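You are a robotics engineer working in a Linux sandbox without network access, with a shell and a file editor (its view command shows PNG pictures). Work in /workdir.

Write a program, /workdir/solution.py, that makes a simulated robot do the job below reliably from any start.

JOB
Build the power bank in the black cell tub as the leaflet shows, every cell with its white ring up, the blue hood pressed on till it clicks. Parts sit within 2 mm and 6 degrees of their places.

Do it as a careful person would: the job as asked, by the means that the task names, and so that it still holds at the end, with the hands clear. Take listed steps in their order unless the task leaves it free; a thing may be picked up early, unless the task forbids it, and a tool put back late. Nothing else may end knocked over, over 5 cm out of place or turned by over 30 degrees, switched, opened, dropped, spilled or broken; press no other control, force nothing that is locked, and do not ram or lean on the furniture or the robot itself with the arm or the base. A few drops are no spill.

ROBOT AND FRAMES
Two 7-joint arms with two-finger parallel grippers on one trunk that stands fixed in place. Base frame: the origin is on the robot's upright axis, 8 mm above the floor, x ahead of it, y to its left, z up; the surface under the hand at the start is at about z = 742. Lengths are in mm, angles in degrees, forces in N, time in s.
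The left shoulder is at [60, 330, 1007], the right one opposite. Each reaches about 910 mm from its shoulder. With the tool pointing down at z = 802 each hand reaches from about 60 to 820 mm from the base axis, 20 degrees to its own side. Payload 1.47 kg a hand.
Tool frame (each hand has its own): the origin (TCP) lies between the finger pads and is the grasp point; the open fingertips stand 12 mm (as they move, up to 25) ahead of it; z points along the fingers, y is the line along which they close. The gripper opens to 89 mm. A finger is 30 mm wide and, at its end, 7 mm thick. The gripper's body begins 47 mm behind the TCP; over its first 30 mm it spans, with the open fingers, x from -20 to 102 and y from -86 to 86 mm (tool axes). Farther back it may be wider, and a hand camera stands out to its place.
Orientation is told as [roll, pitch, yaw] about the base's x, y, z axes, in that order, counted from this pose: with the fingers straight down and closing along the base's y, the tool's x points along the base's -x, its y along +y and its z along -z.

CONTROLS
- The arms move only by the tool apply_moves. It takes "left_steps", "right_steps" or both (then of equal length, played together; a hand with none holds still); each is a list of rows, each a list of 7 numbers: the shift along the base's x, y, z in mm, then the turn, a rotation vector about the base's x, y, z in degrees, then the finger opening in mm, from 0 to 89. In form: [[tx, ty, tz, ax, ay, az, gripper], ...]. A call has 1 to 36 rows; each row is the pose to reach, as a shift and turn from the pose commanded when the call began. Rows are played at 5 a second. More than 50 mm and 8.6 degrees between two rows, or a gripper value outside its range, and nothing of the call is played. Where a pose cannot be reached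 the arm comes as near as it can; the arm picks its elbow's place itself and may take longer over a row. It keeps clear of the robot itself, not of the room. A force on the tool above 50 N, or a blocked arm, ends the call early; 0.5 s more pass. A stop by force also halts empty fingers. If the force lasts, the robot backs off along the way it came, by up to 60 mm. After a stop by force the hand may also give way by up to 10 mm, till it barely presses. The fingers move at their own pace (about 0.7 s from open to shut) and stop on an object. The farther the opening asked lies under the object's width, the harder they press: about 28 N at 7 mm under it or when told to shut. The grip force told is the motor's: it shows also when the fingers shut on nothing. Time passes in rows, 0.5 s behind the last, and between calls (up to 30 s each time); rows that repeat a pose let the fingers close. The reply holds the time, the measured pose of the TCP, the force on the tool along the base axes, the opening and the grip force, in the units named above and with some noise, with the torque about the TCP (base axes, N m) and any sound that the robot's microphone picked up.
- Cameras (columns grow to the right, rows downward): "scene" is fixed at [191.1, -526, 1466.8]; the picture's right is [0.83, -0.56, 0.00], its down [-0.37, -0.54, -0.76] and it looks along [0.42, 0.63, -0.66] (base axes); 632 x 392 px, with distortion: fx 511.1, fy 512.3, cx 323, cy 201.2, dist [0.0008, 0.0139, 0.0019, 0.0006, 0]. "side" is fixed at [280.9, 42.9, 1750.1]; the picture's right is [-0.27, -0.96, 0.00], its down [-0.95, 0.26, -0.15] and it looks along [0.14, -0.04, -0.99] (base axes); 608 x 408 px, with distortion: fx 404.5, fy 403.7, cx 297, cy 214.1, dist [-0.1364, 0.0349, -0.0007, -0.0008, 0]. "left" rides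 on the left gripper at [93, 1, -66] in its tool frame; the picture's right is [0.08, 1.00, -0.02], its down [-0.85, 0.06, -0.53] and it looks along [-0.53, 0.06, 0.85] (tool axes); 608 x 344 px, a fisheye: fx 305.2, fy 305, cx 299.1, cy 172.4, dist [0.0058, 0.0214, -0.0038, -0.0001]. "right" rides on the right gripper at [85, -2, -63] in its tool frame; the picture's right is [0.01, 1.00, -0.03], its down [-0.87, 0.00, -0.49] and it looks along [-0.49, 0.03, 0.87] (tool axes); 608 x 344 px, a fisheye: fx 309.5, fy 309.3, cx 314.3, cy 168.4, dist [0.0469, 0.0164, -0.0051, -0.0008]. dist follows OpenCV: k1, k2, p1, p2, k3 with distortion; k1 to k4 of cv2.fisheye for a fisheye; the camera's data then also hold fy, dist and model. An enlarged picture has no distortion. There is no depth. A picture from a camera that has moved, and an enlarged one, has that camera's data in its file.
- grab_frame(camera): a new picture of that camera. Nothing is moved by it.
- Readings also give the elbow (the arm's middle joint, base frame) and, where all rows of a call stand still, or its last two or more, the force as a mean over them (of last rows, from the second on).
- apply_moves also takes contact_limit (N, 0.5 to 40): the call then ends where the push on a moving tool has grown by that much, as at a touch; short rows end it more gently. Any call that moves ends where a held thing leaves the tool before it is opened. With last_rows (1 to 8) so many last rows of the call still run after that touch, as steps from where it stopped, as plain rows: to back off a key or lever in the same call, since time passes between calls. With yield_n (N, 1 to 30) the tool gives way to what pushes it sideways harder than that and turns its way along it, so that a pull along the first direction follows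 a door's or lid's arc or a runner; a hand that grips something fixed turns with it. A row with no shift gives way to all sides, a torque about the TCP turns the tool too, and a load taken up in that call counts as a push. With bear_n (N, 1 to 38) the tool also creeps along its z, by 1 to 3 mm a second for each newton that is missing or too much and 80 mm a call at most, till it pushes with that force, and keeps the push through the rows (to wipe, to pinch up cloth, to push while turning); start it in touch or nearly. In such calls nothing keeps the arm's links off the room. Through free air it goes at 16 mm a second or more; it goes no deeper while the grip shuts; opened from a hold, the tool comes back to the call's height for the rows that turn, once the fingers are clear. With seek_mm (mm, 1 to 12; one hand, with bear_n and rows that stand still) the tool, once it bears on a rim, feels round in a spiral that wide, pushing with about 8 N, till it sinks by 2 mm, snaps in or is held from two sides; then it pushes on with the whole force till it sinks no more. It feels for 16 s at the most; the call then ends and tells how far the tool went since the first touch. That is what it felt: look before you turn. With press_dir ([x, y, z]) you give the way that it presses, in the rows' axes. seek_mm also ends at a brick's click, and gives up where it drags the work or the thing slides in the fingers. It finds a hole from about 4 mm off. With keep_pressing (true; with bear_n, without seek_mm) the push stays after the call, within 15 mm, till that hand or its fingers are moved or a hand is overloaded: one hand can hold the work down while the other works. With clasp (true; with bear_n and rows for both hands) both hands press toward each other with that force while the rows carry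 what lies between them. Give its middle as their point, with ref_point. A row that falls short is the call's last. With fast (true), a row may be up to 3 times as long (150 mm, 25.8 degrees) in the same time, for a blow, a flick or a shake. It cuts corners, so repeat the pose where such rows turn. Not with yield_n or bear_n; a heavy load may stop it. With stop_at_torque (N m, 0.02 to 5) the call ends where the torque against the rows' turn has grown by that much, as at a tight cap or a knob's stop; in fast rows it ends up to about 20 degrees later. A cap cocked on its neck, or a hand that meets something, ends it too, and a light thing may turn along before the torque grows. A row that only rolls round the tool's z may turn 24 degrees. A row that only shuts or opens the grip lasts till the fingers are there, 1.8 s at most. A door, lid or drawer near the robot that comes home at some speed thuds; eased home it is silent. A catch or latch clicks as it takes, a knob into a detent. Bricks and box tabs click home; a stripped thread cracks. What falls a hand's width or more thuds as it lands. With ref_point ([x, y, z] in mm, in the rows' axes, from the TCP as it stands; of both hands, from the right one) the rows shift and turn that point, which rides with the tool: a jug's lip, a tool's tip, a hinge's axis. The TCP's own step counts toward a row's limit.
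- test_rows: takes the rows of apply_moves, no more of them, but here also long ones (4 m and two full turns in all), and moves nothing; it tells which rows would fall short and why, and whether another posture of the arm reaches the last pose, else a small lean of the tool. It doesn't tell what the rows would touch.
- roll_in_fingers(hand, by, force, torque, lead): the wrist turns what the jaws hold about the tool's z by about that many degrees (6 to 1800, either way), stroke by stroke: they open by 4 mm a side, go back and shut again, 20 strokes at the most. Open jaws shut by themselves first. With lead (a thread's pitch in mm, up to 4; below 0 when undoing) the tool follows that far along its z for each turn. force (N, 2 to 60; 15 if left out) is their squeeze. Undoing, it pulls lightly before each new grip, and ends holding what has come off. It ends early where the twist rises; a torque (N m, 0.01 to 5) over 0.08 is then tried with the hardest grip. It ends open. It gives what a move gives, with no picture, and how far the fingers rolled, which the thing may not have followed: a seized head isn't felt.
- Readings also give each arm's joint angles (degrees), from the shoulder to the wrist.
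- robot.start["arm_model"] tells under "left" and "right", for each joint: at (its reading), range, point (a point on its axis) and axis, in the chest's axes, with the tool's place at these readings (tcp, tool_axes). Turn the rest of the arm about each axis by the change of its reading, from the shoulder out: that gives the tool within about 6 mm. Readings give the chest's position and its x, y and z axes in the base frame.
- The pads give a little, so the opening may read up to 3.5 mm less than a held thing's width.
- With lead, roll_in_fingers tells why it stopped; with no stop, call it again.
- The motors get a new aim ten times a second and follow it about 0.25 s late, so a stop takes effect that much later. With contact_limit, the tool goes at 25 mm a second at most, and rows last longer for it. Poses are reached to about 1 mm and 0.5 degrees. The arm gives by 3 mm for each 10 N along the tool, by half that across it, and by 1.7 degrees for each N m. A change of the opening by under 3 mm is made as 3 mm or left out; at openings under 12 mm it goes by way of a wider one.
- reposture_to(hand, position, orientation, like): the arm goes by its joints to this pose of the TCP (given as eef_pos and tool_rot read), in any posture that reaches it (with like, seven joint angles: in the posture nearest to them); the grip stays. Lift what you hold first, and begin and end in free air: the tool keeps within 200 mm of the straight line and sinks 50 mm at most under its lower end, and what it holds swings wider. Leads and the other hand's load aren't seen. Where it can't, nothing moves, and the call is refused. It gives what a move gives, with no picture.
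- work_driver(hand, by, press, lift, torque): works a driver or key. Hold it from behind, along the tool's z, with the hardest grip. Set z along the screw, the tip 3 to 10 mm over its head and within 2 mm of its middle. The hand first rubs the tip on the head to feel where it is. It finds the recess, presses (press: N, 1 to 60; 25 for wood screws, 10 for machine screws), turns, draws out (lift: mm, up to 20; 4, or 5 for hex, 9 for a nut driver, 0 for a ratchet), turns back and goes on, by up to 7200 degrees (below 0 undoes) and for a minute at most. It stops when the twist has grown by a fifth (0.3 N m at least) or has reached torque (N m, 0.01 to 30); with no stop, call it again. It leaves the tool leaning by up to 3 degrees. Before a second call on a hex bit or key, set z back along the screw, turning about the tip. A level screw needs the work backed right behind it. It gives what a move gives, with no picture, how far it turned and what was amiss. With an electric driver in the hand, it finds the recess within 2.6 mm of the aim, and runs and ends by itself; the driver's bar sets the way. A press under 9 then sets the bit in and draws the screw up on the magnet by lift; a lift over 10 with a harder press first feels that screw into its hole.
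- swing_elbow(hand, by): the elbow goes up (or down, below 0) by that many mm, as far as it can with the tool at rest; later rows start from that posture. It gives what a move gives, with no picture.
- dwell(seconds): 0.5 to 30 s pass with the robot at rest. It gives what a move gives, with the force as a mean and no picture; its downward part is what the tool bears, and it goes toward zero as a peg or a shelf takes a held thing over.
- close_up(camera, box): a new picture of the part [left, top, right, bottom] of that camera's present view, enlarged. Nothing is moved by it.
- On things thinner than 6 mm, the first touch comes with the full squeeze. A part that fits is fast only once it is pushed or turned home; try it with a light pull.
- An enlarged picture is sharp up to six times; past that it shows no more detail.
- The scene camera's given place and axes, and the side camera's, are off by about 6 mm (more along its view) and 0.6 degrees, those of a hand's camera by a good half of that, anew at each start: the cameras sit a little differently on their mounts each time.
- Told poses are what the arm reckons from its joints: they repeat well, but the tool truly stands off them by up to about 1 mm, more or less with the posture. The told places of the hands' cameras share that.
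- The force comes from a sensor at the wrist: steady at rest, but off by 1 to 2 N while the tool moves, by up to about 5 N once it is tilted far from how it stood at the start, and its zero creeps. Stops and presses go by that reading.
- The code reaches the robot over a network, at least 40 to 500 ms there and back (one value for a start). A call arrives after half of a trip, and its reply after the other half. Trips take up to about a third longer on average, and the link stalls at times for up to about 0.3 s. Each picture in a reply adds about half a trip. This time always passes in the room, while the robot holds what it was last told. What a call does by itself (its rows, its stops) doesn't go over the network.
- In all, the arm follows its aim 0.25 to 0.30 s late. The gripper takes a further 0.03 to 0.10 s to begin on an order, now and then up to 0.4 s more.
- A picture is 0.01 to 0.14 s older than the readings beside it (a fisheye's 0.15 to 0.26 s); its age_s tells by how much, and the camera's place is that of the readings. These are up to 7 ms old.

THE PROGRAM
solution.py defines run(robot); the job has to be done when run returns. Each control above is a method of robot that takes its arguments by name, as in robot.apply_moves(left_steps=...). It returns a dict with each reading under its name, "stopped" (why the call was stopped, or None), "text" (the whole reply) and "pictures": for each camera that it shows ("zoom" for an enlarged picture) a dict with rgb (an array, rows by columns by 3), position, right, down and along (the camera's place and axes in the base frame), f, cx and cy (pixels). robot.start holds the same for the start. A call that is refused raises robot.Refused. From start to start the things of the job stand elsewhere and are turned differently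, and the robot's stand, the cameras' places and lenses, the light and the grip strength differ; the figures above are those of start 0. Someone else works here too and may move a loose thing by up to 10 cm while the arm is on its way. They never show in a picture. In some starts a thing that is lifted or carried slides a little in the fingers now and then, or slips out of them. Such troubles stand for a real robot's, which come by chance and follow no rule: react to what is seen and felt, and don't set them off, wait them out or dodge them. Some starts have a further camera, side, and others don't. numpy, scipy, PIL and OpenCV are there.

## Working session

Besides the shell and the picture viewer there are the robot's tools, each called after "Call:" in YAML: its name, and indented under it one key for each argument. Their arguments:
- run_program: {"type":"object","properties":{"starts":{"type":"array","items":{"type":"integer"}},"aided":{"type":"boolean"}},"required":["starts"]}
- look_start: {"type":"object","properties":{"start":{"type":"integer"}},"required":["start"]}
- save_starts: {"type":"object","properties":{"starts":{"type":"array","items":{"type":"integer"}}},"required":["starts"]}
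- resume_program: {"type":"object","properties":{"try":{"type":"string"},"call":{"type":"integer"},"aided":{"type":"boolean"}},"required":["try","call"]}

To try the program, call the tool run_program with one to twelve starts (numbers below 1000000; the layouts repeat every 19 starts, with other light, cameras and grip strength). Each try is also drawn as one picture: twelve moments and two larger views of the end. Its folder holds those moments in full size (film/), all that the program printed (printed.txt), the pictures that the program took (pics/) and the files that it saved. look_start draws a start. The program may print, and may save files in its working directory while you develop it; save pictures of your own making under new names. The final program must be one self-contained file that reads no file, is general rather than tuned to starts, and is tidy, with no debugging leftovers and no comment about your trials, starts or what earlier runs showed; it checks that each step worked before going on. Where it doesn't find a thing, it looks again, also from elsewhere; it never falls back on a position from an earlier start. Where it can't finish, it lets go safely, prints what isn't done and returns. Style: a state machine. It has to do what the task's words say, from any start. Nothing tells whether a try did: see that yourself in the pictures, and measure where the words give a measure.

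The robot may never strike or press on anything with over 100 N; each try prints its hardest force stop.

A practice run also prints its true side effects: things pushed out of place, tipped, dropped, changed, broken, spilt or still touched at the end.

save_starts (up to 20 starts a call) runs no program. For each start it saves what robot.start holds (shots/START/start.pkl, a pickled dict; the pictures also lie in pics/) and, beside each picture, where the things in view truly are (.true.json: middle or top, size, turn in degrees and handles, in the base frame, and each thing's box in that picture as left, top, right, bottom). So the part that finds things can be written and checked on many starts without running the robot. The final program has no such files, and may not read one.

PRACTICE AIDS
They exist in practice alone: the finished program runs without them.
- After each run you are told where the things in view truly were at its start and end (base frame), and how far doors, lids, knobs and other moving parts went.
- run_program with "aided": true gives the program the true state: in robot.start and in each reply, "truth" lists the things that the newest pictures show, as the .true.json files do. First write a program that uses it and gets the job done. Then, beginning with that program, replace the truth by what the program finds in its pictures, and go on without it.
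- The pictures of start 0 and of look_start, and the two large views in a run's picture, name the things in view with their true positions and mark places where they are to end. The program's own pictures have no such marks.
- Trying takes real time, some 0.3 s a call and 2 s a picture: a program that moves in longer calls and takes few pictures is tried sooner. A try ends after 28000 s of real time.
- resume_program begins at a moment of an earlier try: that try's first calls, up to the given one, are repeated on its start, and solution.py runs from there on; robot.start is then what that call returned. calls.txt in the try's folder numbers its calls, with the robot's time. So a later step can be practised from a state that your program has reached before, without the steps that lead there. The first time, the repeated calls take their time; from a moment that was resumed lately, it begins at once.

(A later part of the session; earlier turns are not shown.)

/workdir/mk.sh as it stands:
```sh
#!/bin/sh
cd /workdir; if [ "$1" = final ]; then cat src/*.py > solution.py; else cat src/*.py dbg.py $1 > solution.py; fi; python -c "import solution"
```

```bash
cd /workdir && ./mk.sh final && sed -n 1,540p solution.py
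```

```text
"""Builds the power bank: six cells, contact frame, board, gauge, button and hood go onto the cell tub.

Lengths are in mm and angles in degrees. A pose is a 4 x 4 matrix in the base frame. Each part's own
frame has its origin in the middle of its foot and z up, as the part stands in the finished bank.
"""
import contextlib
import copy
import enum
import functools
import itertools
from collections import namedtuple

import cv2
import numpy as np
from scipy import ndimage
from scipy.optimize import least_squares
from scipy.spatial.transform import Rotation

X, Y, Z = np.eye(3)
HANDS = ("left", "right")
DOWN = np.diag([-1.0, 1.0, -1.0])


# ---------------------------------------------------------------- geometry

def turn(vector):
    return Rotation.from_rotvec(np.asarray(vector, float), degrees=True).as_matrix()


def turn_vector(matrix):
    return Rotation.from_matrix(matrix[:3, :3]).as_rotvec(degrees=True)


def pose(position=(0, 0, 0), axes=np.eye(3)):
    result = np.eye(4)
    result[:3, :3], result[:3, 3] = axes, position
    return result


def inverse(p):
    return pose(-p[:3, :3].T @ p[:3, 3], p[:3, :3].T)


def apply(p, points):
    return np.asarray(points, float) @ p[:3, :3].T + p[:3, 3]


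def shifted(p, by):
    return pose(p[:3, 3] + by, p[:3, :3])


def at_height(p, z):
    return pose([*p[:2, 3], z], p[:3, :3])


def unit(v):
    return v / np.maximum(np.linalg.norm(v, axis=-1, keepdims=True), 1e-9)


def length(v):
    return float(np.linalg.norm(v))


def angle_between(a, b):
    return float(np.degrees(np.arccos(np.clip(unit(a) @ unit(b), -1, 1))))


def heading(v):
    return float(np.degrees(np.arctan2(v[1], v[0])))


def swing(a, b):
    """The rotation vector of the shortest turn from direction a to direction b."""
    return unit(np.cross(a, b)) * angle_between(a, b)


def spaced(points, gap, count):
    """The first few of the points that keep that gap from each other."""
    chosen = []
    for point in points:
        if len(chosen) < count and all(length(point - other) > gap for other in chosen):
            chosen.append(point)
    return chosen


def rounded_rectangle(half_x, half_y, radius):
    steps = 9 if radius > 2 else 3
    corners = []
    for quarter, (sx, sy) in enumerate([(1, 1), (-1, 1), (-1, -1), (1, -1)]):
        a = (quarter + np.linspace(0.002, 0.998, steps)) * np.pi / 2
        middle = [sx * (half_x - radius), sy * (half_y - radius)]
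        corners.append(middle + radius * np.c_[np.cos(a), np.sin(a)])
    return np.concatenate(corners)


def box(low, high, place=np.eye(4)):
    """A box as five rows: its three axes, its middle and its half sizes."""
    low, high = np.minimum(low, high), np.maximum(low, high)
    return np.vstack([place[:3, :3].T, apply(place, (low + high) / 2), (high - low) / 2])


def box_gaps(first, second):
    """For each box of the first list: a lower bound on its distance to the boxes of the second."""
    a, b = np.broadcast_arrays(np.array(first)[:, None], np.array(second)[None])
    crossed = np.cross(a[:, :, :3, None], b[:, :, None, :3]).reshape(*a.shape[:2], 9, 3)
    axes = np.concatenate([a[:, :, :3], b[:, :, :3], unit(crossed + 1e-7)], axis=2)
    gaps = np.abs(axes @ (a[:, :, 3] - b[:, :, 3])[..., None])
    for c in (a, b):
        gaps -= np.abs(axes @ c[:, :, :3].swapaxes(2, 3)) @ c[:, :, 4, :, None]
    return gaps[..., 0].max(2).min(1)


# ---------------------------------------------------------------- the parts' shapes

# A body is an upright prism whose outline shows against its background by its hue. A mark is a flat
# figure that is told from its surroundings by its hue. Both are rounded rectangles seen from above.
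# facing: 1 for what counts only from above, -1 only from below.
Body = namedtuple("Body", "hue x y half_x half_y radius foot top bevel facing", defaults=(0,))
Mark = namedtuple("Mark", "hue x y half_x half_y radius z facing", defaults=(1,))

CELL_LENGTH, RACK_PITCH, RACK_FLOOR, FRAME_PLATE = 65.0, 48.1, 6.0, 7.3
POCKETS = [(x, y) for y in (10.2, -10.2) for x in (-20.4, 0.0, 20.4)]
PORTS = [(-17.0, 10.0), (2.0, 10.0)]
GAUGE_SEAT, BUTTON_SEAT = (-10.0, -8.5), (16.0, -7.0)


def fence(hue, x, y, half_x, half_y, foot, top, wall=1.3):
    return [Body(hue, x + s * (half_x - wall / 2), y, wall / 2, half_y, 0.2, foot, top, 0.25) for s in (-1, 1)] \
        + [Body(hue, x, y + s * (half_y - wall / 2), half_x, wall / 2, 0.2, foot, top, 0.25) for s in (-1, 1)]


DRAWINGS = {
    "tub": [Body("dark", 0, 0, 34.5, 24.3, 3.0, 0, 8.8, 0.4), Body("dark", 0, 0, 32.6, 22.4, 1.1, 1.0, 30.0, 0.4)]
    + [Mark("dark", x, y, 9.45, 9.45, 4.1, 29.8) for x, y in POCKETS]
    + [Mark("bright", x, y, 4.55, 4.55, 4.55, 3.2) for x, y in POCKETS],
    "cell": [Body("green", 0, 0, 9.2, 9.2, 9.2, 0, 64.7, 0.6), Mark("white", 0, 0, 7.0, 7.0, 7.0, 64.9),
             Mark("dark", 0, 0, 4.35, 4.35, 4.35, 64.9), Mark("white", 0, 0, 8.3, 8.3, 8.3, 0, -1)],
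    "ring": [Body(None, 0, 0, 9.2, 9.2, 9.2, -3, 0, 0.6), Mark("white", 0, 0, 7.0, 7.0, 7.0, -0.1)],
    "frame": [Body("bright", 0, 0, 32.45, 22.25, 1.8, 0, 7.0, 0.4), Mark("dark", 0, 0, 28.3, 18.3, 0.2, 9.1),
              Mark("dark", 0, 0, 30.55, 20.35, 1.5, 0.1, -1)] + fence("bright", 0, 0, 29.6, 19.6, 7.0, 9.2),
    "board": [Body("olive", 0, 0, 28.0, 18.0, 1.3, 0, 1.6, 0.3, -1), Mark("green", 0, 0, 27.9, 17.9, 1.3, 1.6),
              Body(None, 19.0, 10.0, 4.1, 4.1, 1.0, 1.6, 6.7, 0.3)]
    + [Body("bright", x, y, 6.6, 2.9, 0.5, 1.6, 11.6, 0.2) for x, y in PORTS]
    + [Mark("blue", x, y + 1.06, 5.35, 1.03, 0.1, 11.6) for x, y in PORTS]
    + fence("black", *GAUGE_SEAT, 12.55, 7.05, 1.6, 4.3) + fence("black", *BUTTON_SEAT, 7.05, 7.05, 1.6, 4.3),
    "gauge": [Body("bright", 0, 0, 11.0, 5.5, 0.5, 0, 7.5, 0.2), Mark("dark", 0, 0, 10.43, 4.94, 0.1, 7.5)]
    + [Mark("bright", 4.78 * x, 0, 1.52, 3.0, 0.5, 7.5) for x in (-1.5, -0.5, 0.5, 1.5)],
    "button": [Body("orange", 0, 0, 5.5, 5.5, 5.5, 0, 7.9, 0.6), Body("orange", 0, 0, 3.7, 3.7, 3.7, 7.0, 12.6, 0.7)],
    "hood": [Body("blue", 0, 0, 34.5, 24.3, 2.9, 0, 74.6, 0.45), Mark("dark", 0, 0, 33.0, 22.9, 1.5, 0, -1)]
    + [Mark("hole", x, y, 7.85, 4.1, 0.5, 74.1) for x, y in PORTS]
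    + [Mark("hole", *GAUGE_SEAT, 9.6, 3.9, 0.5, 74.1), Mark("hole", *BUTTON_SEAT, 4.95, 4.95, 4.95, 74.1)],
}


class Prism:
    """A body at a given scale: its corners, and the planes that bound it."""

    def __init__(self, body, scale=1.0):
        self.hue, self.facing = body.hue, body.facing
        x, y, half_x, half_y, radius, foot, top, bevel = np.array(body[1:9], float) * scale
        wide = rounded_rectangle(half_x, half_y, radius) + [x, y]
        narrow = (wide - [x, y]) * [1 - bevel / half_x, 1 - bevel / half_y] + [x, y]
        layers = [(narrow, foot), (wide, foot + bevel), (wide, top - bevel), (narrow, top)]
        self.corners = np.concatenate([np.c_[ring, np.full(len(ring), z)] for ring, z in layers])
        a = np.linspace(0, 2 * np.pi, 16 if radius > 2 else 4, endpoint=False)
        self.normals = np.r_[np.c_[np.cos(a), np.sin(a), 0 * a], [Z, -Z]]
        self.offsets = (self.corners @ self.normals.T).max(0)

    def pierce(self, eye, points, grow=0.0):
        """Where the rays from the eye enter the prism (1 is at the point); infinite for those that miss."""
        slope = (points - eye) @ self.normals.T
        slope[np.abs(slope) < 1e-9] = 1e-9
        at = (self.offsets + grow - self.normals @ eye) / slope
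        enter = np.where(slope < 0, at, 0).max(1)
        leave = np.where(slope > 0, at, np.inf).min(1)
        return np.where(enter < leave, enter, np.inf)


class Shape:
    """One part or several put together, each given as its kind and its place."""

    def __init__(self, parts, scale):
        self.prisms, self.marks = [], []
        for kind, (x, y, z) in parts:
            bodies = [item for item in DRAWINGS[kind] if isinstance(item, Body)]
            own = range(len(self.prisms), len(self.prisms) + len(bodies))
            self.prisms += [Prism(b._replace(x=b.x + x, y=b.y + y, foot=b.foot + z, top=b.top + z), scale)
                            for b in bodies]
            for mark in (item for item in DRAWINGS[kind] if isinstance(item, Mark)):
                ring = rounded_rectangle(mark.half_x, mark.half_y, mark.radius) + [mark.x + x, mark.y + y]
                self.marks.append((mark.hue, np.c_[ring, np.full(len(ring), mark.z + z)] * scale, mark.facing, own))
        self.corners = np.concatenate([prism.corners for prism in self.prisms])
        low, high = self.corners.min(0), self.corners.max(0)
        self.middle, self.half, self.height = (low + high) / 2, (high - low) / 2, high[2]
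        self.size = 2 * length(self.half)

    def boxes(self, place):
        return [box(prism.corners.min(0), prism.corners.max(0), place) for prism in self.prisms]

    def blinds(self, place):
        return [(prism, place) for prism in self.prisms]

    def filling(self):
        """Points spread through the shape's volume."""
        points = [self.corners]
        for prism in self.prisms:
            spans = zip(prism.corners.min(0), prism.corners.max(0))
            ticks = [np.linspace(a, b, int(22 * (b - a) / self.size) + 2) for a, b in spans]
            grid = np.array(list(itertools.product(*ticks)))
            points.append(grid[(grid @ prism.normals.T < prism.offsets + 0.3).all(1)])
        return np.concatenate(points)

    def resting(self, x, y, level, axes):
        """The pose with these axes, the middle over x, y and the lowest point on the level."""
        middle = axes @ self.middle
        return pose([x - middle[0], y - middle[1], level - (self.corners @ axes[2]).min()], axes)


# ---------------------------------------------------------------- pictures and model fitting

def hue_value(hue, rgb):
    """How much a colour is of the given hue; a clear edge makes a step of about 1."""
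    r, g, b = rgb[..., 0], rgb[..., 1], rgb[..., 2]
    total = r + g + b + 24
    if hue in ("bright", "dark"):
        return np.log(total) * (4.0 if hue == "bright" else -5.0)
    if hue in ("green", "white"):
        return (g - r) / total * (12.0 if hue == "green" else -10.0)
    if hue == "black":
        return -3.0 * np.log(g + 8)
    if hue == "hole":
        return -3.0 * np.log(np.maximum(b - r, 0) + 12)
    if hue == "olive":
        return (g - b - 1.4 * np.abs(r - 0.94 * g)) / total * 14.0
    return (b - r if hue == "blue" else r - g) / total * 8.0


class View:
    """A picture with its camera's pose. Blinds are (prism, pose) pairs that may hide what is looked for."""

    def __init__(self, picture, camera, blinds=()):
        self.picture, self.camera, self.blinds = picture, camera, list(blinds)
        self.rgb = picture["rgb"].astype(np.float32)
        self.f = picture["f"]
        self.focal = np.array([self.f, picture.get("fy", self.f)])
        self.centre = np.array([picture["cx"], picture["cy"]])
        self.fisheye = np.array(picture["dist"], float) if picture.get("model") == "fisheye" else None
        self.extent = np.array(self.rgb.shape[1::-1])

    @property
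    def eye(self):
        return self.camera[:3, 3]

    def behind(self, blinds):
        twin = copy.copy(self)
        twin.blinds = self.blinds + blinds
        return twin

    def project(self, points):
        q = (np.asarray(points, float) - self.eye) @ self.camera[:3, :3]
        if self.fisheye is None:
            return q[..., :2] / np.maximum(q[..., 2:], 1e-3) * self.focal + self.centre
        off = np.maximum(np.linalg.norm(q[..., :2], axis=-1, keepdims=True), 1e-9)
        a = np.minimum(np.arctan2(off, q[..., 2:]), 1.4)
        bent = a * (1 + sum(k * a ** (2 * i + 2) for i, k in enumerate(self.fisheye)))
        return q[..., :2] / off * bent * self.focal + self.centre

    def rays(self, pixels):
        flat = (np.asarray(pixels, float).reshape(-1, 2) - self.centre) / self.focal
        if self.fisheye is not None:
            flat = cv2.fisheye.undistortPoints(flat[:, None], np.eye(3), self.fisheye)[:, 0]
        return unit(np.c_[flat, np.ones(len(flat))]) @ self.camera[:3, :3].T

    def on_level(self, pixels, z):
        rays = self.rays(pixels)
        return self.eye + rays * ((z - self.eye[2]) / np.minimum(rays[:, 2:], -1e-3))

    def shows(self, pixels, border=3):
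        return ((pixels >= border) & (pixels < self.extent - 1 - border)).all(-1)

    def pixels_per_mm(self, point):
        reach = point - self.eye
        return self.f / (reach @ self.camera[:3, 2] if self.fisheye is None else length(reach))

    def sample(self, pixels, image=None):
        pixels = pixels.astype(np.float32)
        return cv2.remap(self.rgb if image is None else image, pixels[..., 0], pixels[..., 1],
                         cv2.INTER_LINEAR, borderMode=cv2.BORDER_REPLICATE)


Edges = namedtuple("Edges", "points pixels normals hues hidden")


def walk(view, loop, spacing):
    """Evenly spaced points of a closed convex line, with its outward normals in the picture."""
    loop = np.r_[loop, loop[:1]]
    flat = view.project(loop)
    steps = np.diff(flat, axis=0)
    run = np.r_[0, np.cumsum(np.linalg.norm(steps, axis=1) + 1e-9)]
    count = int(np.clip(run[-1] / spacing, 8, 240))
    at = (np.arange(count) + 0.5) * run[-1] / count
    side = np.searchsorted(run, at) - 1
    share = ((at - run[side]) / (run[side + 1] - run[side]))[:, None]
    normals = unit(steps[side] @ [[0, 1], [-1, 0]])
    normals *= np.sign(((flat[side] - flat.mean(0)) * normals).sum())
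    return loop[side] * (1 - share) + loop[side + 1] * share, normals


def visible_edges(view, shape, place, count=60):
    """Points on the outlines and marks of a shape that the view should show."""
    spacing = max(2.5, shape.size * view.pixels_per_mm(apply(place, shape.middle)) / count)
    back = inverse(place)
    eye = apply(back, view.eye)
    figures = []
    for index, prism in enumerate(shape.prisms):
        if prism.hue and prism.facing * eye[2] >= 0:
            corners = apply(place, prism.corners)
            hull = cv2.convexHull(view.project(corners).astype(np.float32), returnPoints=False)[:, 0]
            figures.append((*walk(view, corners[hull], spacing), prism.hue, index))
    for index, (hue, loop, facing, _) in enumerate(shape.marks, len(shape.prisms)):
        if unit(eye - loop[0])[2] * facing > 0.2:
            figures.append((*walk(view, apply(place, loop), spacing), hue, index))
    points, normals = (np.concatenate([figure[i] for figure in figures]) for i in (0, 1))
    hues, owner = (np.concatenate([[figure[i]] * len(figure[0]) for figure in figures]) for i in (2, 3))
    pixels, local = view.project(points), apply(back, points)
    near = 1 - 1.2 / np.linalg.norm(points - view.eye, axis=1)
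    seen = np.ones(len(points), bool)
    for index, prism in enumerate(shape.prisms):
        enter = prism.pierce(eye, local)
        its_marks = [i for i, mark in enumerate(shape.marks, len(shape.prisms)) if index in mark[3]]
        inside = (local @ prism.normals.T < prism.offsets + 0.2).all(1) & np.isin(owner, its_marks)
        merges = (hues == prism.hue) & (owner < len(shape.prisms)) & np.isfinite(enter)
        seen &= (owner == index) | ~((enter < near) & ~inside | merges)
        sunk = inside & (local[:, 2] < prism.offsets[-2] - 5) & (eye[2] > local[:, 2])
        if sunk.any():
            mouth = eye + (local[sunk] - eye) * np.minimum(enter[sunk], 1)[:, None]
            middles = np.array([shape.marks[i - len(shape.prisms)][1].mean(0) for i in owner[sunk]])
            seen[sunk] &= np.abs(mouth - middles)[:, :2].max(1) < 8
    facing = seen.sum()
    seen &= view.shows(pixels)
    for prism, where in view.blinds:
        back = inverse(where)
        seen &= prism.pierce(apply(back, view.eye), apply(back, points), 0.5) > 1
    return Edges(points[seen], pixels[seen], normals[seen], hues[seen], facing - seen.sum())


def match_edges(view, edges, reach):
    """For each model edge point: how many pixels outward the picture has that edge, and how clear it is."""
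    step = max(0.5, reach / 20)
    along = np.arange(-np.ceil(reach / step) - 6, np.ceil(reach / step) + 7) * step
    lines = edges.pixels[:, None] + edges.normals[:, None] * along[:, None]
    aside = edges.normals[:, None] @ [[0, 1], [-1, 0]]
    profile = np.mean([view.sample(lines + aside * k) for k in (-2, -1, 0, 1, 2)], 0)
    slope = np.linalg.norm(ndimage.gaussian_filter1d(profile, 1.6, axis=1, order=1), axis=2)
    profile = ndimage.uniform_filter1d(profile, 3, axis=1)
    value = np.zeros(slope.shape)
    for hue in set(edges.hues):
        value[edges.hues == hue] = hue_value(hue, profile[edges.hues == hue])
    contrast = value[:, :-10] - value[:, 10:]
    before, here, after, along = slope[:, 4:-6], slope[:, 5:-5], slope[:, 6:-4], along[5:-5]
    peak = here >= ndimage.maximum_filter1d(slope, 7, axis=1)[:, 5:-5]
    merit = np.where(peak, np.tanh(contrast), 0) * np.exp(-0.5 * (along / reach) ** 2)
    best = np.arange(len(merit)), merit.argmax(1)
    fine = 0.5 * (after[best] - before[best]) / np.maximum(2 * here[best] - before[best] - after[best], 1e-6)
    clear = np.clip((contrast[best] - 0.25) / 0.5, 0, 1) * peak[best]
    return along[best[1]] + np.clip(fine, -1, 1) * step, clear


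Fit = namedtuple("Fit", "pose score seen hidden")
NO_FIT = Fit(None, 0.0, 0, 1)


def fit_pose(views, shape, guess, spread, reaches=(2.0, 1.0, 0.5), axes=np.eye(3), start=None):
    """Moves a shape till its edges lie on those of the pictures.

    spread tells how far the guess may be off: three shifts and three turns, in the given axes.
    The shape's size, the glare round its edges and by how much two views miss each other are fitted too.
    The score is the share of the expected edges that were found.
    """
    place = (guess if start is None else start).copy()
    prior = np.r_[1 / np.asarray(spread, float), 2.0, 2.0, 1.2, 2.0]
    extras, fit = np.zeros(4), NO_FIT
    for reach in (*reaches, reaches[-1]):
        middle = apply(place, shape.middle)
        rows, gaps, weights, units, hidden = [], [], [], [], 0
        for view, other in zip(views, views[::-1]):
            apart = unit(np.cross(middle - view.eye, middle - other.eye))
            edges = visible_edges(view, shape, shifted(place, apart * extras[3]))
            hidden += edges.hidden
            if len(edges.points) < 8:
                continue
            per_mm = view.pixels_per_mm(middle)
            gap, clear = match_edges(view, edges, max(2.5, reach * per_mm))
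            moved = np.stack([view.project(edges.points + 0.1 * axis) - edges.pixels for axis in (X, Y, Z)], 1)
            shift = 10 * (moved * edges.normals[:, None]).sum(2)
            lighter = np.isin(edges.hues, ("bright", "white")) * 1.0 - np.isin(edges.hues, ("dark", "black"))
            coloured = np.isin(edges.hues, ("green", "blue", "orange"))
            lever = edges.points - middle
            rows.append(np.c_[shift @ axes, np.radians(np.cross(lever, shift)) @ axes, lighter, coloured,
                              (lever * shift).sum(1) / 100, shift @ apart])
            gaps.append(gap)
            weights.append(clear)
            units.append(np.full(len(gap), max(per_mm, 4.0)))
        if not rows:
            return NO_FIT
        rows, gaps, weights, units = map(np.concatenate, (rows, gaps, weights, units))
        gaps = gaps - rows[:, 6:9] @ extras[:3]
        state = np.r_[(middle - apply(guess, shape.middle)) @ axes, turn_vector(place @ inverse(guess)) @ axes, extras]
        change, trust = np.zeros(10), 40 * len(views) / len(gaps) / (0.25 + (0.04 * units) ** 2)
        for tolerance in np.geomspace(reach, max(reach / 5, 0.12), 6):
            w = trust * weights / (1 + ((gaps - rows @ change) / (tolerance * units)) ** 2) ** 2
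            change = np.linalg.solve(rows.T @ (rows * w[:, None]) + np.diag(prior ** 2),
                                     rows.T @ (gaps * w) - state * prior ** 2)
        spin = turn(axes @ change[3:6])
        place = pose(middle + axes @ change[:3] + spin @ (place[:3, 3] - middle), spin @ place[:3, :3])
        extras += change[6:]
        found = (weights > 0.2) & (np.abs(gaps - rows @ change) < 0.35 * units)
        fit = Fit(place, float(found.mean()), len(gaps), hidden / (hidden + len(gaps)))
    return fit


def search(view, shape, guesses, radius, keep=3):
    """Slides each guess over the picture, up to radius away on its level; gives the best few poses."""
    grain = float(np.clip(shape.size / 45, 0.6, 1.6))
    per_mm = view.pixels_per_mm(guesses[0][:3, 3])
    shrink = min(1.0, 1.5 / (grain * per_mm))
    small = cv2.resize(view.rgb, None, fx=shrink, fy=shrink, interpolation=cv2.INTER_AREA)
    span = int(np.ceil(radius * per_mm * shrink))
    windows, results = {}, []
    for guess in guesses:
        edges = visible_edges(view, shape, guess, 24)
        if len(edges.points) < 12:
            continue
        total = 0
        for hue in set(edges.hues):
            if hue not in windows:
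                value = np.pad(hue_value(hue, cv2.GaussianBlur(small, (0, 0), 0.6)), span + 4, mode="edge")
                windows[hue] = np.lib.stride_tricks.sliding_window_view(value, (2 * span + 1,) * 2)
            at, out = (edges.pixels[edges.hues == hue] + 0.5) * shrink + 3.5, edges.normals[edges.hues == hue]
            inner, outer = np.rint(at - 1.3 * out).astype(int), np.rint(at + 1.1 * out).astype(int)
            step = windows[hue][inner[:, 1], inner[:, 0]] - windows[hue][outer[:, 1], outer[:, 0]]
            total = total + np.clip(step, -0.5, 1).sum(0)
        row, column = np.unravel_index(total.argmax(), total.shape)
        middle = apply(guess, shape.middle)
        pixel = view.project(middle) + np.array([column - span, row - span]) / shrink
        place = shifted(guess, view.on_level(pixel, middle[2])[0] - middle)
        results.append((total.max() / (len(edges.points) + 10), place))
    return [place for _, place in sorted(results, key=lambda result: -result[0])[:keep]]


class Plan:
    """A picture redrawn as a map of one level of the work area."""
    LOW, HIGH, GRAIN = np.array([160.0, -480.0]), np.array([960.0, 420.0]), 1.2

    def __init__(self, view, level, hidden=(), walls=()):
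        reach = view.on_level(np.mgrid[0:1:3j, 0:1:3j].reshape(2, -1).T * view.extent, level)[:, :2]
        low, high = np.clip(reach.min(0), self.LOW, self.HIGH - 20), np.clip(reach.max(0), self.LOW + 20, self.HIGH)
        x, y = np.meshgrid(*(np.arange(a, b, self.GRAIN) for a, b in zip(low, high)), indexing="ij")
        self.points = np.dstack([x, y, np.full(x.shape, level)])
        pixels = view.project(self.points)
        mask = np.ones(view.rgb.shape[:2], np.uint8)
        for corners in [*hidden, *(apply(where, prism.corners) for prism, where in view.blinds)]:
            cv2.fillConvexPoly(mask, cv2.convexHull(np.rint(view.project(corners)).astype(np.int32)), 0)
        self.rgb = view.sample(pixels)
        self.open = view.shows(pixels) & (view.sample(pixels, cv2.erode(mask, np.ones((5, 5)))) > 0)
        for wall in walls:
            self.open &= (self.points - wall[3]) @ wall[0] < -wall[4, 0] - 3

    def patches(self, hue, size):
        """The places where a patch of that hue and size stands out, each with how much it does."""
        rgb = cv2.GaussianBlur(self.rgb, (0, 0), 0.8)
        if hue == "striped":
            value = 8 * np.sqrt(np.abs(cv2.cornerMinEigenVal(np.log(self.rgb[..., 2] + 20), 9)))
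        elif hue == "bright":
            value = np.log(rgb[..., 1:].min(2) + 8)
        elif hue == "dark":
            value = -np.log(cv2.erode(rgb, np.ones((5, 5))).max(2) + 8)
        elif hue == "green":
            value = np.clip(hue_value(hue, rgb), 1.0, 2.2) * np.clip(1 + 3 * hue_value(hue, rgb[..., ::-1]), 0, 1)
            value = np.maximum(value, 1.0)
        else:
            value = np.maximum(hue_value(hue, rgb), -0.3 if hue == "olive" else 1.3)
        cells = size / self.GRAIN
        window = np.ones((int(min(cells, 60) * 1.2) + 5,) * 2, np.uint8)
        peaks = cv2.morphologyEx(value, cv2.MORPH_TOPHAT, window) * self.open
        peaks = cv2.GaussianBlur(peaks, (0, 0), cells / 4, borderType=cv2.BORDER_CONSTANT)
        rows, columns = np.nonzero((peaks >= ndimage.maximum_filter(peaks, int(cells))) & (peaks > 0.03))
        return zip(self.points[rows, columns], peaks[rows, columns])

    def leaflet_foot(self):
        """The two ends of the nearest long, straight edge that has white paper behind it, or None."""
        low, high = self.rgb.min(2), self.rgb.max(2)
        paper = (low > 0.55 * np.percentile(low[self.open], 98)) & (low > 0.68 * high) & self.open
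        paper = cv2.morphologyEx(paper.astype(np.uint8), cv2.MORPH_CLOSE, np.ones((5, 5)))
        labels, _ = ndimage.label(paper)
        paper = (np.bincount(labels.ravel())[labels] * self.GRAIN ** 2 > 7000) & (labels > 0)
        first = paper.argmax(0)
        edge = self.points[first, np.arange(len(first)), :2][first * self.GRAIN > 300]
        best = edge[:0]
        for a in np.radians(np.arange(-35, 36)):
            depth = edge @ [np.cos(a), np.sin(a)]
            on_line = np.abs(depth[:, None] - depth) < 4
            if len(edge) and on_line.sum(1).max() > len(best):
                best = edge[on_line[on_line.sum(1).argmax()]]
        return (best[0], best[-1]) if len(best) * self.GRAIN > 150 else None


def clearest_patches(plans, hue, size, near, count):
    """Where the plans show the clearest patches of that hue and size; those near the given point count more."""
    patches = [patch for plan in plans for patch in plan.patches(hue, size)]
    patches.sort(key=lambda patch: -patch[1] / (1 + (length((patch[0] - near)[:2]) / 220) ** 2))
    return spaced([point for point, _ in patches], size / 2.5, count)


def white_rings(view, middle, half=130, grain=0.6):
    """The white rings with a green rim on the level of that middle, the clearest first."""
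    x, y = np.meshgrid(*[np.arange(-half, half, grain)] * 2)
    points = middle + np.dstack([x, y, 0 * x])
    rgb = cv2.GaussianBlur(view.sample(view.project(points)), (0, 0), 0.7)
    red, green = np.log(rgb[..., 0] + 8), hue_value("green", rgb)
    merit = np.zeros(red.shape)
    ways = [np.array([np.sin(a), np.cos(a)]) / grain for a in np.linspace(0, 2 * np.pi, 16, endpoint=False)]
    for radius in (5.6, 6.2, 6.8, 7.4, 8.0):
        total = 0
        for way in ways:
            inner, outer = (np.rint(way * (radius + off)).astype(int) for off in (-1.2, 1.0))
            step = np.minimum(3 * (np.roll(red, inner, (0, 1)) - np.roll(red, outer, (0, 1))),
                              2 * (np.roll(green, outer, (0, 1)) - np.roll(green, inner, (0, 1))))
            total = total + np.clip(step, -1, 1) / len(ways)
        merit = np.maximum(merit, total)
    smooth = cv2.GaussianBlur(merit, (0, 0), 1.0)
    peaks = (smooth >= ndimage.maximum_filter(smooth, int(20 / grain))) & (merit > 0.75)
    return points[peaks][np.argsort(-smooth[peaks])]


# ---------------------------------------------------------------- the arms

OPEN, WRIST, SPAN = 89.0, 247.0, 625.0
```

```bash
cd /workdir && sed -n 540,1000p solution.py
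```

```text
class Blocked(Exception):
    """A move can't be made, or was cut short."""


class Slipped(Exception):
    """The held part has left the fingers."""


class Stuck(Exception):
    """The job can't be carried on."""


def tip_reach(opening):
    """How far the fingertips stand ahead of the TCP; they swing on links."""
    return np.sqrt(55.0 ** 2 - ((opening - 17.9) / 2) ** 2) - 29.9


def finger_spans(opening):
    """Both fingers' thin ends, middles and thick roots, each as two opposite corners in the tool frame."""
    tip, half = tip_reach(opening), opening / 2
    return [([-15, side * half, tip - back], [15, side * (half + thick), tip - front])
            for thick, front, back in ((7, 0, 7), (11.5, 7, 18), (15, 18, 45)) for side in (-1, 1)]


def lean_and_yaw(p):
    lean = swing(-Z, p[:3, 2])
    return lean, heading(-(turn(-lean) @ p[:3, 0]))


def between(start, end, stride, rounds=0):
    """Poses from start to end: the tool's lean and yaw change evenly, the yaw by the short way plus rounds."""
    (lean0, yaw0), (lean1, yaw1) = lean_and_yaw(start), lean_and_yaw(end)
    spin = (yaw1 - yaw0 + 180) % 360 - 180 + 360 * rounds
    way = end[:3, 3] - start[:3, 3]
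    count = int(max(1, np.ceil(length(way) / stride), np.ceil((abs(spin) + length(lean1 - lean0)) / 7.5)))
    return [pose(start[:3, 3] + way * k, turn(lean0 + (lean1 - lean0) * k) @ turn(Z * (yaw0 + spin * k)) @ DOWN)
            for k in np.arange(1, count + 1) / count]


class Arm:
    def __init__(self, robot, name):
        self.robot, self.name, self.side = robot, name, 1 if name == "left" else -1
        self.reading = robot.start
        self.shoulder = np.array(robot.start["chest position"]) + robot.start["arm_model"][name]["point"][0]
        self.aim, self.calm = self.tool, 1  # the commanded pose, averaged from the readings since the last stop
        self.opening, self.holding, self.load = OPEN, False, []
        self.lens = robot.start["pictures"].get(name) or robot.grab_frame(camera=name)["pictures"][name]
        self.told_mount = inverse(self.tool) @ self.told_camera(self.lens)
        self.mount = self.told_mount
        self.heard, self.missed = "", []

    @property
    def tool(self):
        axes = Rotation.from_euler("xyz", self.reading[self.name + "_tool_rot"], degrees=True).as_matrix()
        return pose(self.reading[self.name + "_eef_pos"], axes @ DOWN)

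    @property
    def width(self):
        return self.reading[self.name + "_grip_width"]

    @property
    def joints(self):
        return self.reading[self.name + "_joint angles"]

    @property
    def force(self):
        return np.array(self.reading[self.name + "_contact_force"])

    def posture(self, p):
        """With the elbow up: the wrist's distance from the shoulder, its bend, and the tool's roll from its stop."""
        z = p[:3, 2]
        forearm = unit((p[:3, 3] - self.shoulder) * [1, 1, 0])
        for _ in range(4):
            back = -unit(forearm - (forearm @ z) * z)
            wrist = p[:3, 3] - WRIST * z + 76 * back - self.shoulder
            stretch = length(wrist)
            corner = np.arccos(np.clip((stretch ** 2 + 351 ** 2 - 298 ** 2) / (2 * 351 * stretch), -1, 1))
            slope = np.arcsin(wrist[2] / stretch) - corner - np.radians(12.75)
            forearm = unit(wrist * [1, 1, 0]) * np.cos(slope) + Z * np.sin(slope)
        roll = np.degrees(np.arctan2(np.cross(back, p[:3, 0]) @ z, back @ p[:3, 0])) % 360
        return stretch, angle_between(forearm, z), roll

    def strain(self, p):
        """0 for an easy pose; more near the arm's limits or poses that it missed; infinite beyond the limits."""
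        stretch, bend, roll = self.posture(p)
        from_other_arm = length((apply(p, -WRIST * Z) - self.shoulder * [1, -1, 1])[:2])
        margins = np.array([(SPAN - stretch) / 60, (stretch - 170) / 90, (bend - 20) / 25, (145 - bend) / 25,
                            (min(roll, 360 - roll) - 14) / 45, (from_other_arm - 150) / 60])
        misses = sum(((length((p - miss)[:2, 3]) < 90) + (length((p - miss)[:3, :3]) < 0.6)) ** 2
                     for miss in self.missed)
        return np.inf if margins.min() < 0 else float((np.maximum(1 - margins, 0) ** 2).sum()) + misses

    def within_reach(self, p):
        """The pose, drawn toward the shoulder if it is too far out."""
        return shifted(p, unit((self.shoulder - p[:3, 3]) * [1, 1, 0]) * 1.2 * max(0, self.posture(p)[0] - SPAN + 5))

    def facing(self, position, roll):
        """The upright tool pose at that place, rolled that far from the stop at which the camera faces the shoulder."""
        yaw = heading(np.asarray(position) - self.shoulder) + self.side * roll
        return pose(position, turn(Z * yaw) @ DOWN)

    def boxes(self, p, opening):
        """The hand as boxes: the fingers first, then the links, body, wrist, camera and wrist joint."""
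        camera, links = self.told_mount[:3, 3], opening / 2 + 42
        spans = finger_spans(opening) + [
            ([-18, 12 - links, -47], [18, links - 12, tip_reach(opening) - 45]), ([-22, -links, -95], [22, links, -47]),
            ([-40, -55, -160], [40, 55, -77]), ([-50, -50, -300], [50, 50, -150]),
            (camera - [22, 22, 30], camera + [22, 22, 20]), ([30, -10, -150], [camera[0] + 5, 10, -80])]
        joint = p @ pose(-WRIST * Z, turn(-Z * self.posture(p)[2]))
        return [box(low, high, p) for low, high in spans] + [box([25, -100, -48], [125, 100, 42], joint)]

    def rows(self, path):
        """The poses as rows; their rotation vectors go on smoothly past half a turn."""
        rows = [np.zeros(7)]
        for p in path:
            vector = turn_vector(p @ inverse(self.aim))
            vector = min(vector, vector - 360 * unit(vector), key=lambda v: length(v - rows[-1][3:6]))
            rows.append(np.r_[p[:3, 3] - self.aim[:3, 3], vector, self.opening])
        return [row.tolist() for row in rows[1:]]

    def play(self, path, **options):
        """Runs through the poses; tells whether the arm was stopped on the way."""
        for first in range(0, len(path), 36):
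            piece = path[first:first + 36]
            try:
                self.note(self.robot.apply_moves(**{self.name + "_steps": self.rows(piece)}, **options))
            except self.robot.Refused as refusal:
                raise Blocked(str(refusal)) from refusal
            stopped, tool, goal = self.reading["stopped"], self.tool, piece[-1]
            miss, twist = tool[:3, 3] - goal[:3, 3], turn_vector(tool @ inverse(goal))
            short = length(miss) > 4 or length(twist) > 2.5
            self.calm = 1 if stopped or short else min(self.calm + 1, 10)
            self.aim = pose(goal[:3, 3] + miss / self.calm, turn(twist / self.calm) @ goal[:3, :3])
            if self.holding and self.width < self.holding:
                self.holding, self.load = False, []
                raise Slipped()
            if stopped or short:
                if options:
                    return True
                self.missed.append(path[-1])
                raise Blocked(stopped or "the arm fell short")
        return False

    def note(self, reply):
        self.reading = reply
        self.heard += " ".join(line for line in reply["text"].lower().splitlines() if line.startswith("heard"))

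    def pause(self, seconds=0.5):
        self.note(self.robot.dwell(seconds=seconds))

    def through(self, targets, stride):
        return [p for start, end in itertools.pairwise([self.aim, *targets]) for p in between(start, end, stride)]

    def line(self, *targets, stride=35.0, settle=0, **options):
        return self.play(self.through(targets, stride) + [targets[-1]] * settle, **options)

    def back_off(self, by):
        """Rises from a push; the arm springs back meanwhile, so it gets less far than told."""
        with contextlib.suppress(Blocked):
            self.line(shifted(self.aim, by * Z), stride=8, settle=2)

    def grip(self, opening):
        self.opening = float(np.clip(opening, 0, OPEN))
        self.play([self.aim] * 3)

    def reaches(self, path):
        rows = self.rows(path)[::-max(3, len(path) // 30 + 1)][::-1]
        return "fall short" not in self.robot.test_rows(**{self.name + "_steps": rows})["text"]

    def raise_elbow(self):
        with contextlib.suppress(self.robot.Refused):
            self.note(self.robot.swing_elbow(hand=self.name, by=200))
        self.aim, self.calm = self.tool, 1

    def travel(self, target, height, settle=3, lowered=None):
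        """Goes up to the height, across and down to the target, turning the way that the last joint allows.

        Long moves let the elbow sag sideways, which costs reach; then it is raised first.
        lowered, if given, makes a lower way of the way across.
        """
        up, over = (at_height(p, max(height, p[2, 3])) for p in (self.aim, target))
        for _ in range(2):
            if 32 < abs(self.joints[2]) < 148 and abs(self.joints[1]) > 15:
                self.line(up)
                self.raise_elbow()
        roll, stride = 180 - self.side * self.joints[6], 22 if self.holding else 36

        def roll_miss(path):
            rolls = np.unwrap([roll] + [self.posture(p)[2] for p in path[::-2][::-1]], period=360)
            return abs(rolls[-1] - 180)

        ways = sorted(([up, *between(up, over, stride - 1, rounds)] for rounds in (0, 1, -1)), key=roll_miss)
        for way in ([lowered(ways[0])] if lowered else []) + ways[:2]:
            path = self.through([*way, target], stride)
            if self.reaches(path):
                self.play(path + [target] * settle)
                return
        self.line(at_height(up, max(height + 50, up[2, 3])))
        angles = Rotation.from_matrix(target[:3, :3] @ DOWN).as_euler("xyz", degrees=True)
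        elbow_up = [-self.side * heading(target[:3, 3] - self.shoulder), 10, 0, 100, 0, 70,
                    self.side * float(180 - self.posture(target)[2])]
        position = self.within_reach(shifted(over, 50 * Z))[:3, 3]
        try:
            self.note(self.robot.reposture_to(hand=self.name, position=position.tolist(), orientation=angles.tolist(),
                                              like=elbow_up))
        except self.robot.Refused as refusal:
            self.missed.append(target)
            raise Blocked(str(refusal)) from refusal
        self.aim = self.tool
        self.line(target, settle=settle)

    @staticmethod
    def told_camera(picture):
        axes = Rotation.from_matrix(np.array([picture["right"], picture["down"], picture["along"]]).T)
        return pose(picture["position"], axes.as_matrix())

    def view(self, picture):
        tool = self.told_camera(picture) @ inverse(self.told_mount)
        fingers = []
        links = [([-15, side * self.width / 2, -60], [15, side * (self.width / 2 + 35), tip_reach(self.width) - 42])
                 for side in (-1, 1)]
        for low, high in finger_spans(self.width) + links:
            (x, y, z), (half_x, half_y, half_z) = box(low, high)[3:]
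            fingers.append((Prism(Body(None, x, y, half_x + 1, half_y, 0.1, z - half_z, z + half_z, 0.1)), tool))
        view = View(picture, tool @ self.mount, fingers + [(prism, tool @ hold) for prism, hold in self.load])
        view.tool = tool
        return view

    def look(self):
        return self.view(self.robot.grab_frame(camera=self.name)["pictures"][self.name])

    def close_up(self, point, size):
        """An enlarged picture of what lies within that size round the point."""
        wide, point = View(self.lens, self.tool @ self.mount), np.asarray(point)
        half = float(np.clip(size / 2 * wide.pixels_per_mm(point), 36, wide.extent.min() / 2 - 1))
        middle = np.clip(wide.project(point), half, wide.extent - half)
        frame = [int(v) for v in (*(middle - half), *(middle + half))]
        return self.view(self.robot.close_up(camera=self.name, box=frame)["pictures"]["zoom"])


# ---------------------------------------------------------------- what is where

TOLD_TABLE = 742.0
LEAFLET_LEAN, LEAFLET_WIDTH, LEAFLET_LENGTH = 34.0, 450.0, 350.0
SPIN = {"cell": 12, "button": 12, "frame": 2, "gauge": 2, "tub": 2, "board": 1, "hood": 1}
HUES = {"cell": ["green"], "button": ["orange"], "frame": ["bright"], "gauge": ["striped", "bright"], "tub": ["dark"],
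        "board": ["green", "olive"], "hood": ["blue"]}
UPRIGHT, ON_FRONT, ON_BACK, ON_HEAD = (turn(X * a) for a in (0, 90, -90, 180))
ON_RIGHT, ON_LEFT = turn(Y * 90), turn(Y * -90)
FACES = {"cell": [UPRIGHT, ON_RIGHT, ON_HEAD], "button": [UPRIGHT, ON_RIGHT, turn(Y * 116), ON_HEAD], "tub": [UPRIGHT],
         "board": [UPRIGHT, turn(X * 162), turn(X * -117)], "gauge": [UPRIGHT, ON_FRONT, ON_HEAD],
         "frame": [UPRIGHT, ON_HEAD], "hood": [UPRIGHT, ON_FRONT, ON_BACK, ON_RIGHT, ON_LEFT, ON_HEAD]}
FLAT, LEVEL, ASKEW = (4, 4, 0.05, 0.1, 0.1, 3), (4, 4, 3, 0.1, 0.1, 5), (4, 4, 3, 15, 15, 8)
FAR_REACHES = (4.0, 3.0, 2.0, 1.0, 0.5)
STAND_HEIGHT = {"cell": 3, "frame": 6, "board": 12, "gauge": 12, "button": 12}
FAIR_FIT, GOOD_FIT = 0.45, 0.6
# The scores from which a thing counts as recognised: at first sight, and in a thorough search.
SURE_FIT = {"cell": (0.6, 0.6), "tub": (0.5, 0.45), "frame": (0.63, 0.52), "board": (0.6, 0.6), "gauge": (0.87, 0.87),
            "button": (0.85, 0.85), "hood": (0.7, 0.7)}


def leaning_faces(kind):
    """The ways in which a part may lean against something, with one edge down."""
    axes = [Y] if SPIN[kind] > 2 else [X, Y] if SPIN[kind] == 2 else [X, Y, -X, -Y]
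    return [turn(axis * angle) for axis in axes for angle in range(18, 180, 18)]


def rack_grid(tops):
    """Fits the rack's three by two sockets to the cells: its middle and step as x + iy, and which cells are in it."""
    points = tops[:, 0] + 1j * tops[:, 1]
    grid = np.array([x + 1j * y for x in (-1, 0, 1) for y in (-0.5, 0.5)])
    trials = [np.abs(points[:, None] - a - (grid - socket) * (b - a))
              for a, b in itertools.permutations(points, 2) if abs(abs(b - a) - RACK_PITCH) < 10 for socket in grid[:4]]
    if not trials:
        return 0j, 0j, np.zeros(len(tops), bool)
    gaps = min(trials, key=lambda gaps: np.minimum(gaps.min(1), 4).sum())
    socketed = gaps.min(1) < 4
    terms = np.c_[np.ones(len(tops)), grid[gaps.argmin(1)]]
    return (*np.linalg.lstsq(terms[socketed], points[socketed], rcond=None)[0], socketed)


def evidence(fit):
    """Ranks fits: the edges found count for one and those missed against it; in doubt a thing is square and upright."""
    if fit.score <= 0.4:
        return fit.score - 0.4
    upright, square = fit.pose[2, 2] > 0.9, np.abs(fit.pose[2, :3]).max() > 0.9997
    return (fit.score - 0.4) * fit.seen * (1 + 0.1 * upright + 0.1 * square)


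def best_fit(fits):
    return max([NO_FIT, *fits], key=evidence)


def locate(view, shape, place, radius, spread=LEVEL):
    """The shape's pose in one view, given that it lies within that radius of the place."""
    guesses = [pose(place[:3, 3], turn(Z * yaw) @ place[:3, :3]) for yaw in (0, -4, 4)]
    guesses = [place, *search(view, shape, guesses, radius, 2)]
    return best_fit(fit_pose([view], shape, guess, spread) for guess in guesses)


def or_askew(views, shape, fit):
    """That fit, or a clearly better one in which the shape leans."""
    if fit.pose is None or fit.score > 0.9:
        return fit
    leaning = fit_pose(views, shape, fit.pose, ASKEW, FAR_REACHES)
    return leaning if leaning.score * min(1, leaning.seen / fit.seen) > fit.score + 0.1 else fit


def from_two_sides(views, shape, places):
    """One pose from those that fit the single views, which leave its distance open."""
    points = [apply(place, shape.middle) for place in places]
    across = [1.0005 * np.eye(3) - np.outer(*[unit(point - view.eye)] * 2) for view, point in zip(views, points)]
    meeting = np.linalg.solve(sum(across), sum(a @ point for a, point in zip(across, points)))
    if max(length(a @ (meeting - point)) for a, point in zip(across, points)) > 2.5:
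        return NO_FIT
    return or_askew(views, shape, fit_pose(views, shape, shifted(places[0], meeting - points[0]), LEVEL))


def by_its_ends(views, thing, fit):
    """Cells and the hood have one outline either way round: that fit, or a reversed one whose marks match better."""
    if thing.kind not in ("cell", "hood") or fit.pose is None:
        return fit
    middle = thing.shape.middle
    axes, margin = ([X], 0.03) if thing.kind == "cell" else ([X, Y, Z], 0.1)
    others = [fit_pose(views, thing.shape, fit.pose @ pose(middle, turn(180 * axis)) @ pose(-middle), LEVEL)
              for axis in axes]
    return max([fit, *others], key=lambda other: other.score - margin * (other is not fit))


def levelled(shape, place, within=2.0):
    """The pose, set square on a face if it is that near to it."""
    axis = max([*place[:3, :3].T, *-place[:3, :3].T], key=lambda axis: axis[2])
    if angle_between(axis, Z) > within:
        return place
    axes = turn(swing(axis, Z)) @ place[:3, :3]
    return pose(apply(place, shape.middle) - axes @ shape.middle, axes)


class Thing:
    def __init__(self, kind, shape, place=None):
        self.kind, self.shape, self.pose = kind, shape, place
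        self.hues, self.spin = HUES[kind], SPIN[kind]
        self.held, self.examined, self.fumbles = False, place is not None, 0
        self.lost_at, self.mistaken_at = [], []

    def forget(self):
        self.lost_at.append(self.middle)
        self.pose, self.held, self.examined = None, False, False

    @property
    def middle(self):
        return apply(self.pose, self.shape.middle)

    @property
    def top(self):
        return apply(self.pose, Z * self.shape.height)

    @property
    def corners(self):
        return apply(self.pose, self.shape.corners)


class Bench:
    """The arms, and all that they have found out about the table and the things on it."""

    def __init__(self, robot):
        self.arms = [Arm(robot, name) for name in HANDS]
        self.table, self.scale = TOLD_TABLE, 1.0
        self.things, self.stands, self.leaflet, self.outline = [], {}, [], []
        self.working, self.ready = None, []

    @property
    def high(self):
        return self.table + 200

    @property
    def lost(self):
        return [thing for thing in self.things if thing.pose is None]

    def shape(self, kind):
        return Shape([(kind, (0, 0, 0))], self.scale)

    def others(self, *but):
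        return [thing for thing in self.things if thing.pose is not None and not thing.held and thing not in but]

    def blinds(self, *but):
        return [blind for thing in self.others(*but) for blind in thing.shape.blinds(thing.pose)]

    def obstacles(self, *but):
        top = box([-500, -2000, self.table - 100], [2000, 2000, self.table])
        things = [b for thing in self.others(*but) for b in thing.shape.boxes(thing.pose)]
        return np.array([top, *self.leaflet, *itertools.chain(*self.stands.values()), *things])

    def another_cell(self, thing, place):
        """Tells whether a cell that seems to be in that place is one that is known already."""
        middle = apply(place, thing.shape.middle)
        return thing.kind == "cell" and any((prism.normals @ apply(inverse(where), middle) < prism.offsets + 5).all()
                                            for prism, where in self.blinds(thing) if prism.hue == "green")

    def park(self, arm):
        arm.travel(arm.facing([230, 590 * arm.side, self.table + 250], 60), self.high, settle=0)

    def use(self, arm):
        """Clears the work area for that arm."""
        if self.working is not arm:
            self.park(next(other for other in self.arms if other is not arm))
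            self.working = arm
        return arm

    def vantages(self, arms):
        """Takes the arms to one high viewpoint after another."""
        for x, y in ((400, 80), (500, 140), (320, 10), (390, 220)):
            for arm in sorted(arms, key=lambda arm: arm is not self.working):
                axes = turn(Z * arm.side * y / 10) @ turn(Y * 12) @ DOWN
                try:
                    self.use(arm).travel(pose([x, y * arm.side, self.table + 320], axes), self.high)
                except Blocked:
                    continue
                yield arm

    def find_rack(self):
        """The rough places of the cells' tops."""
        level = self.table + RACK_FLOOR + CELL_LENGTH * self.scale
        for arm in self.vantages(self.arms):
            for point in clearest_patches([Plan(arm.look(), level - 25)], "green", 130, arm.tool[:3, 3], 3):
                view = arm.close_up(point, 260)
                tops = white_rings(view, view.on_level(view.project(point), level)[0])[:6]
                if rack_grid(tops)[2].sum() >= 4:
                    return tops
        raise Stuck("the cells weren't found")

    def calibrate(self, arm, marks):
        """Finds how the hand's camera truly sits from things seen in many poses, and corrects their places."""
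        self.use(arm)
        tops, sightings = np.array([mark.top for mark in marks]), []
        middle = tops.mean(0)
        size = max(2 * length(mark.top - middle) + mark.shape.size + 25 for mark in marks)
        inward = unit((arm.shoulder - middle) * [1, 1, 0])
        for roll, above, aside, lean in ((60, 190, 0, 0), (60, 100, 0, 0), (60, 110, 45, 0), (100, 130, 0, 20),
                                         (100, 130, 0, -20), (150, 100, 0, 0), (240, 100, 0, 0), (240, 110, -45, 0),
                                         (240, 190, 0, 0)):
            wish = arm.facing(middle, roll) @ pose(axes=turn(Y * lean)) @ pose([0, aside, -above])
            wish[2, 3] += max(0, self.table + 45 - middle[2])
            targets = [shifted(wish, inward * by) for by in (0, 35, 70, 105)]
            target = next((target for target in targets if arm.strain(target) < 2), None)
            if target is None:
                continue
            arm.travel(target, self.table + 150 if sightings else self.high)
            view = arm.close_up(middle, size)
            for index, mark in enumerate(marks):
                fit = locate(view, mark.shape, mark.pose, 16, (9, 9, 9, 0.1, 0.1, 5))
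                if fit.score > 0.7:
                    sightings.append((view, index, view.project(apply(fit.pose, Z * mark.shape.height))))

        def mount(x):
            return arm.told_mount @ pose(x[:3], turn(x[3:6]))

        def misses(x):
            camera, gaps = mount(x), [x[:3] / 40, x[3:6] / 2.5]
            for view, index, pixel in sightings:
```

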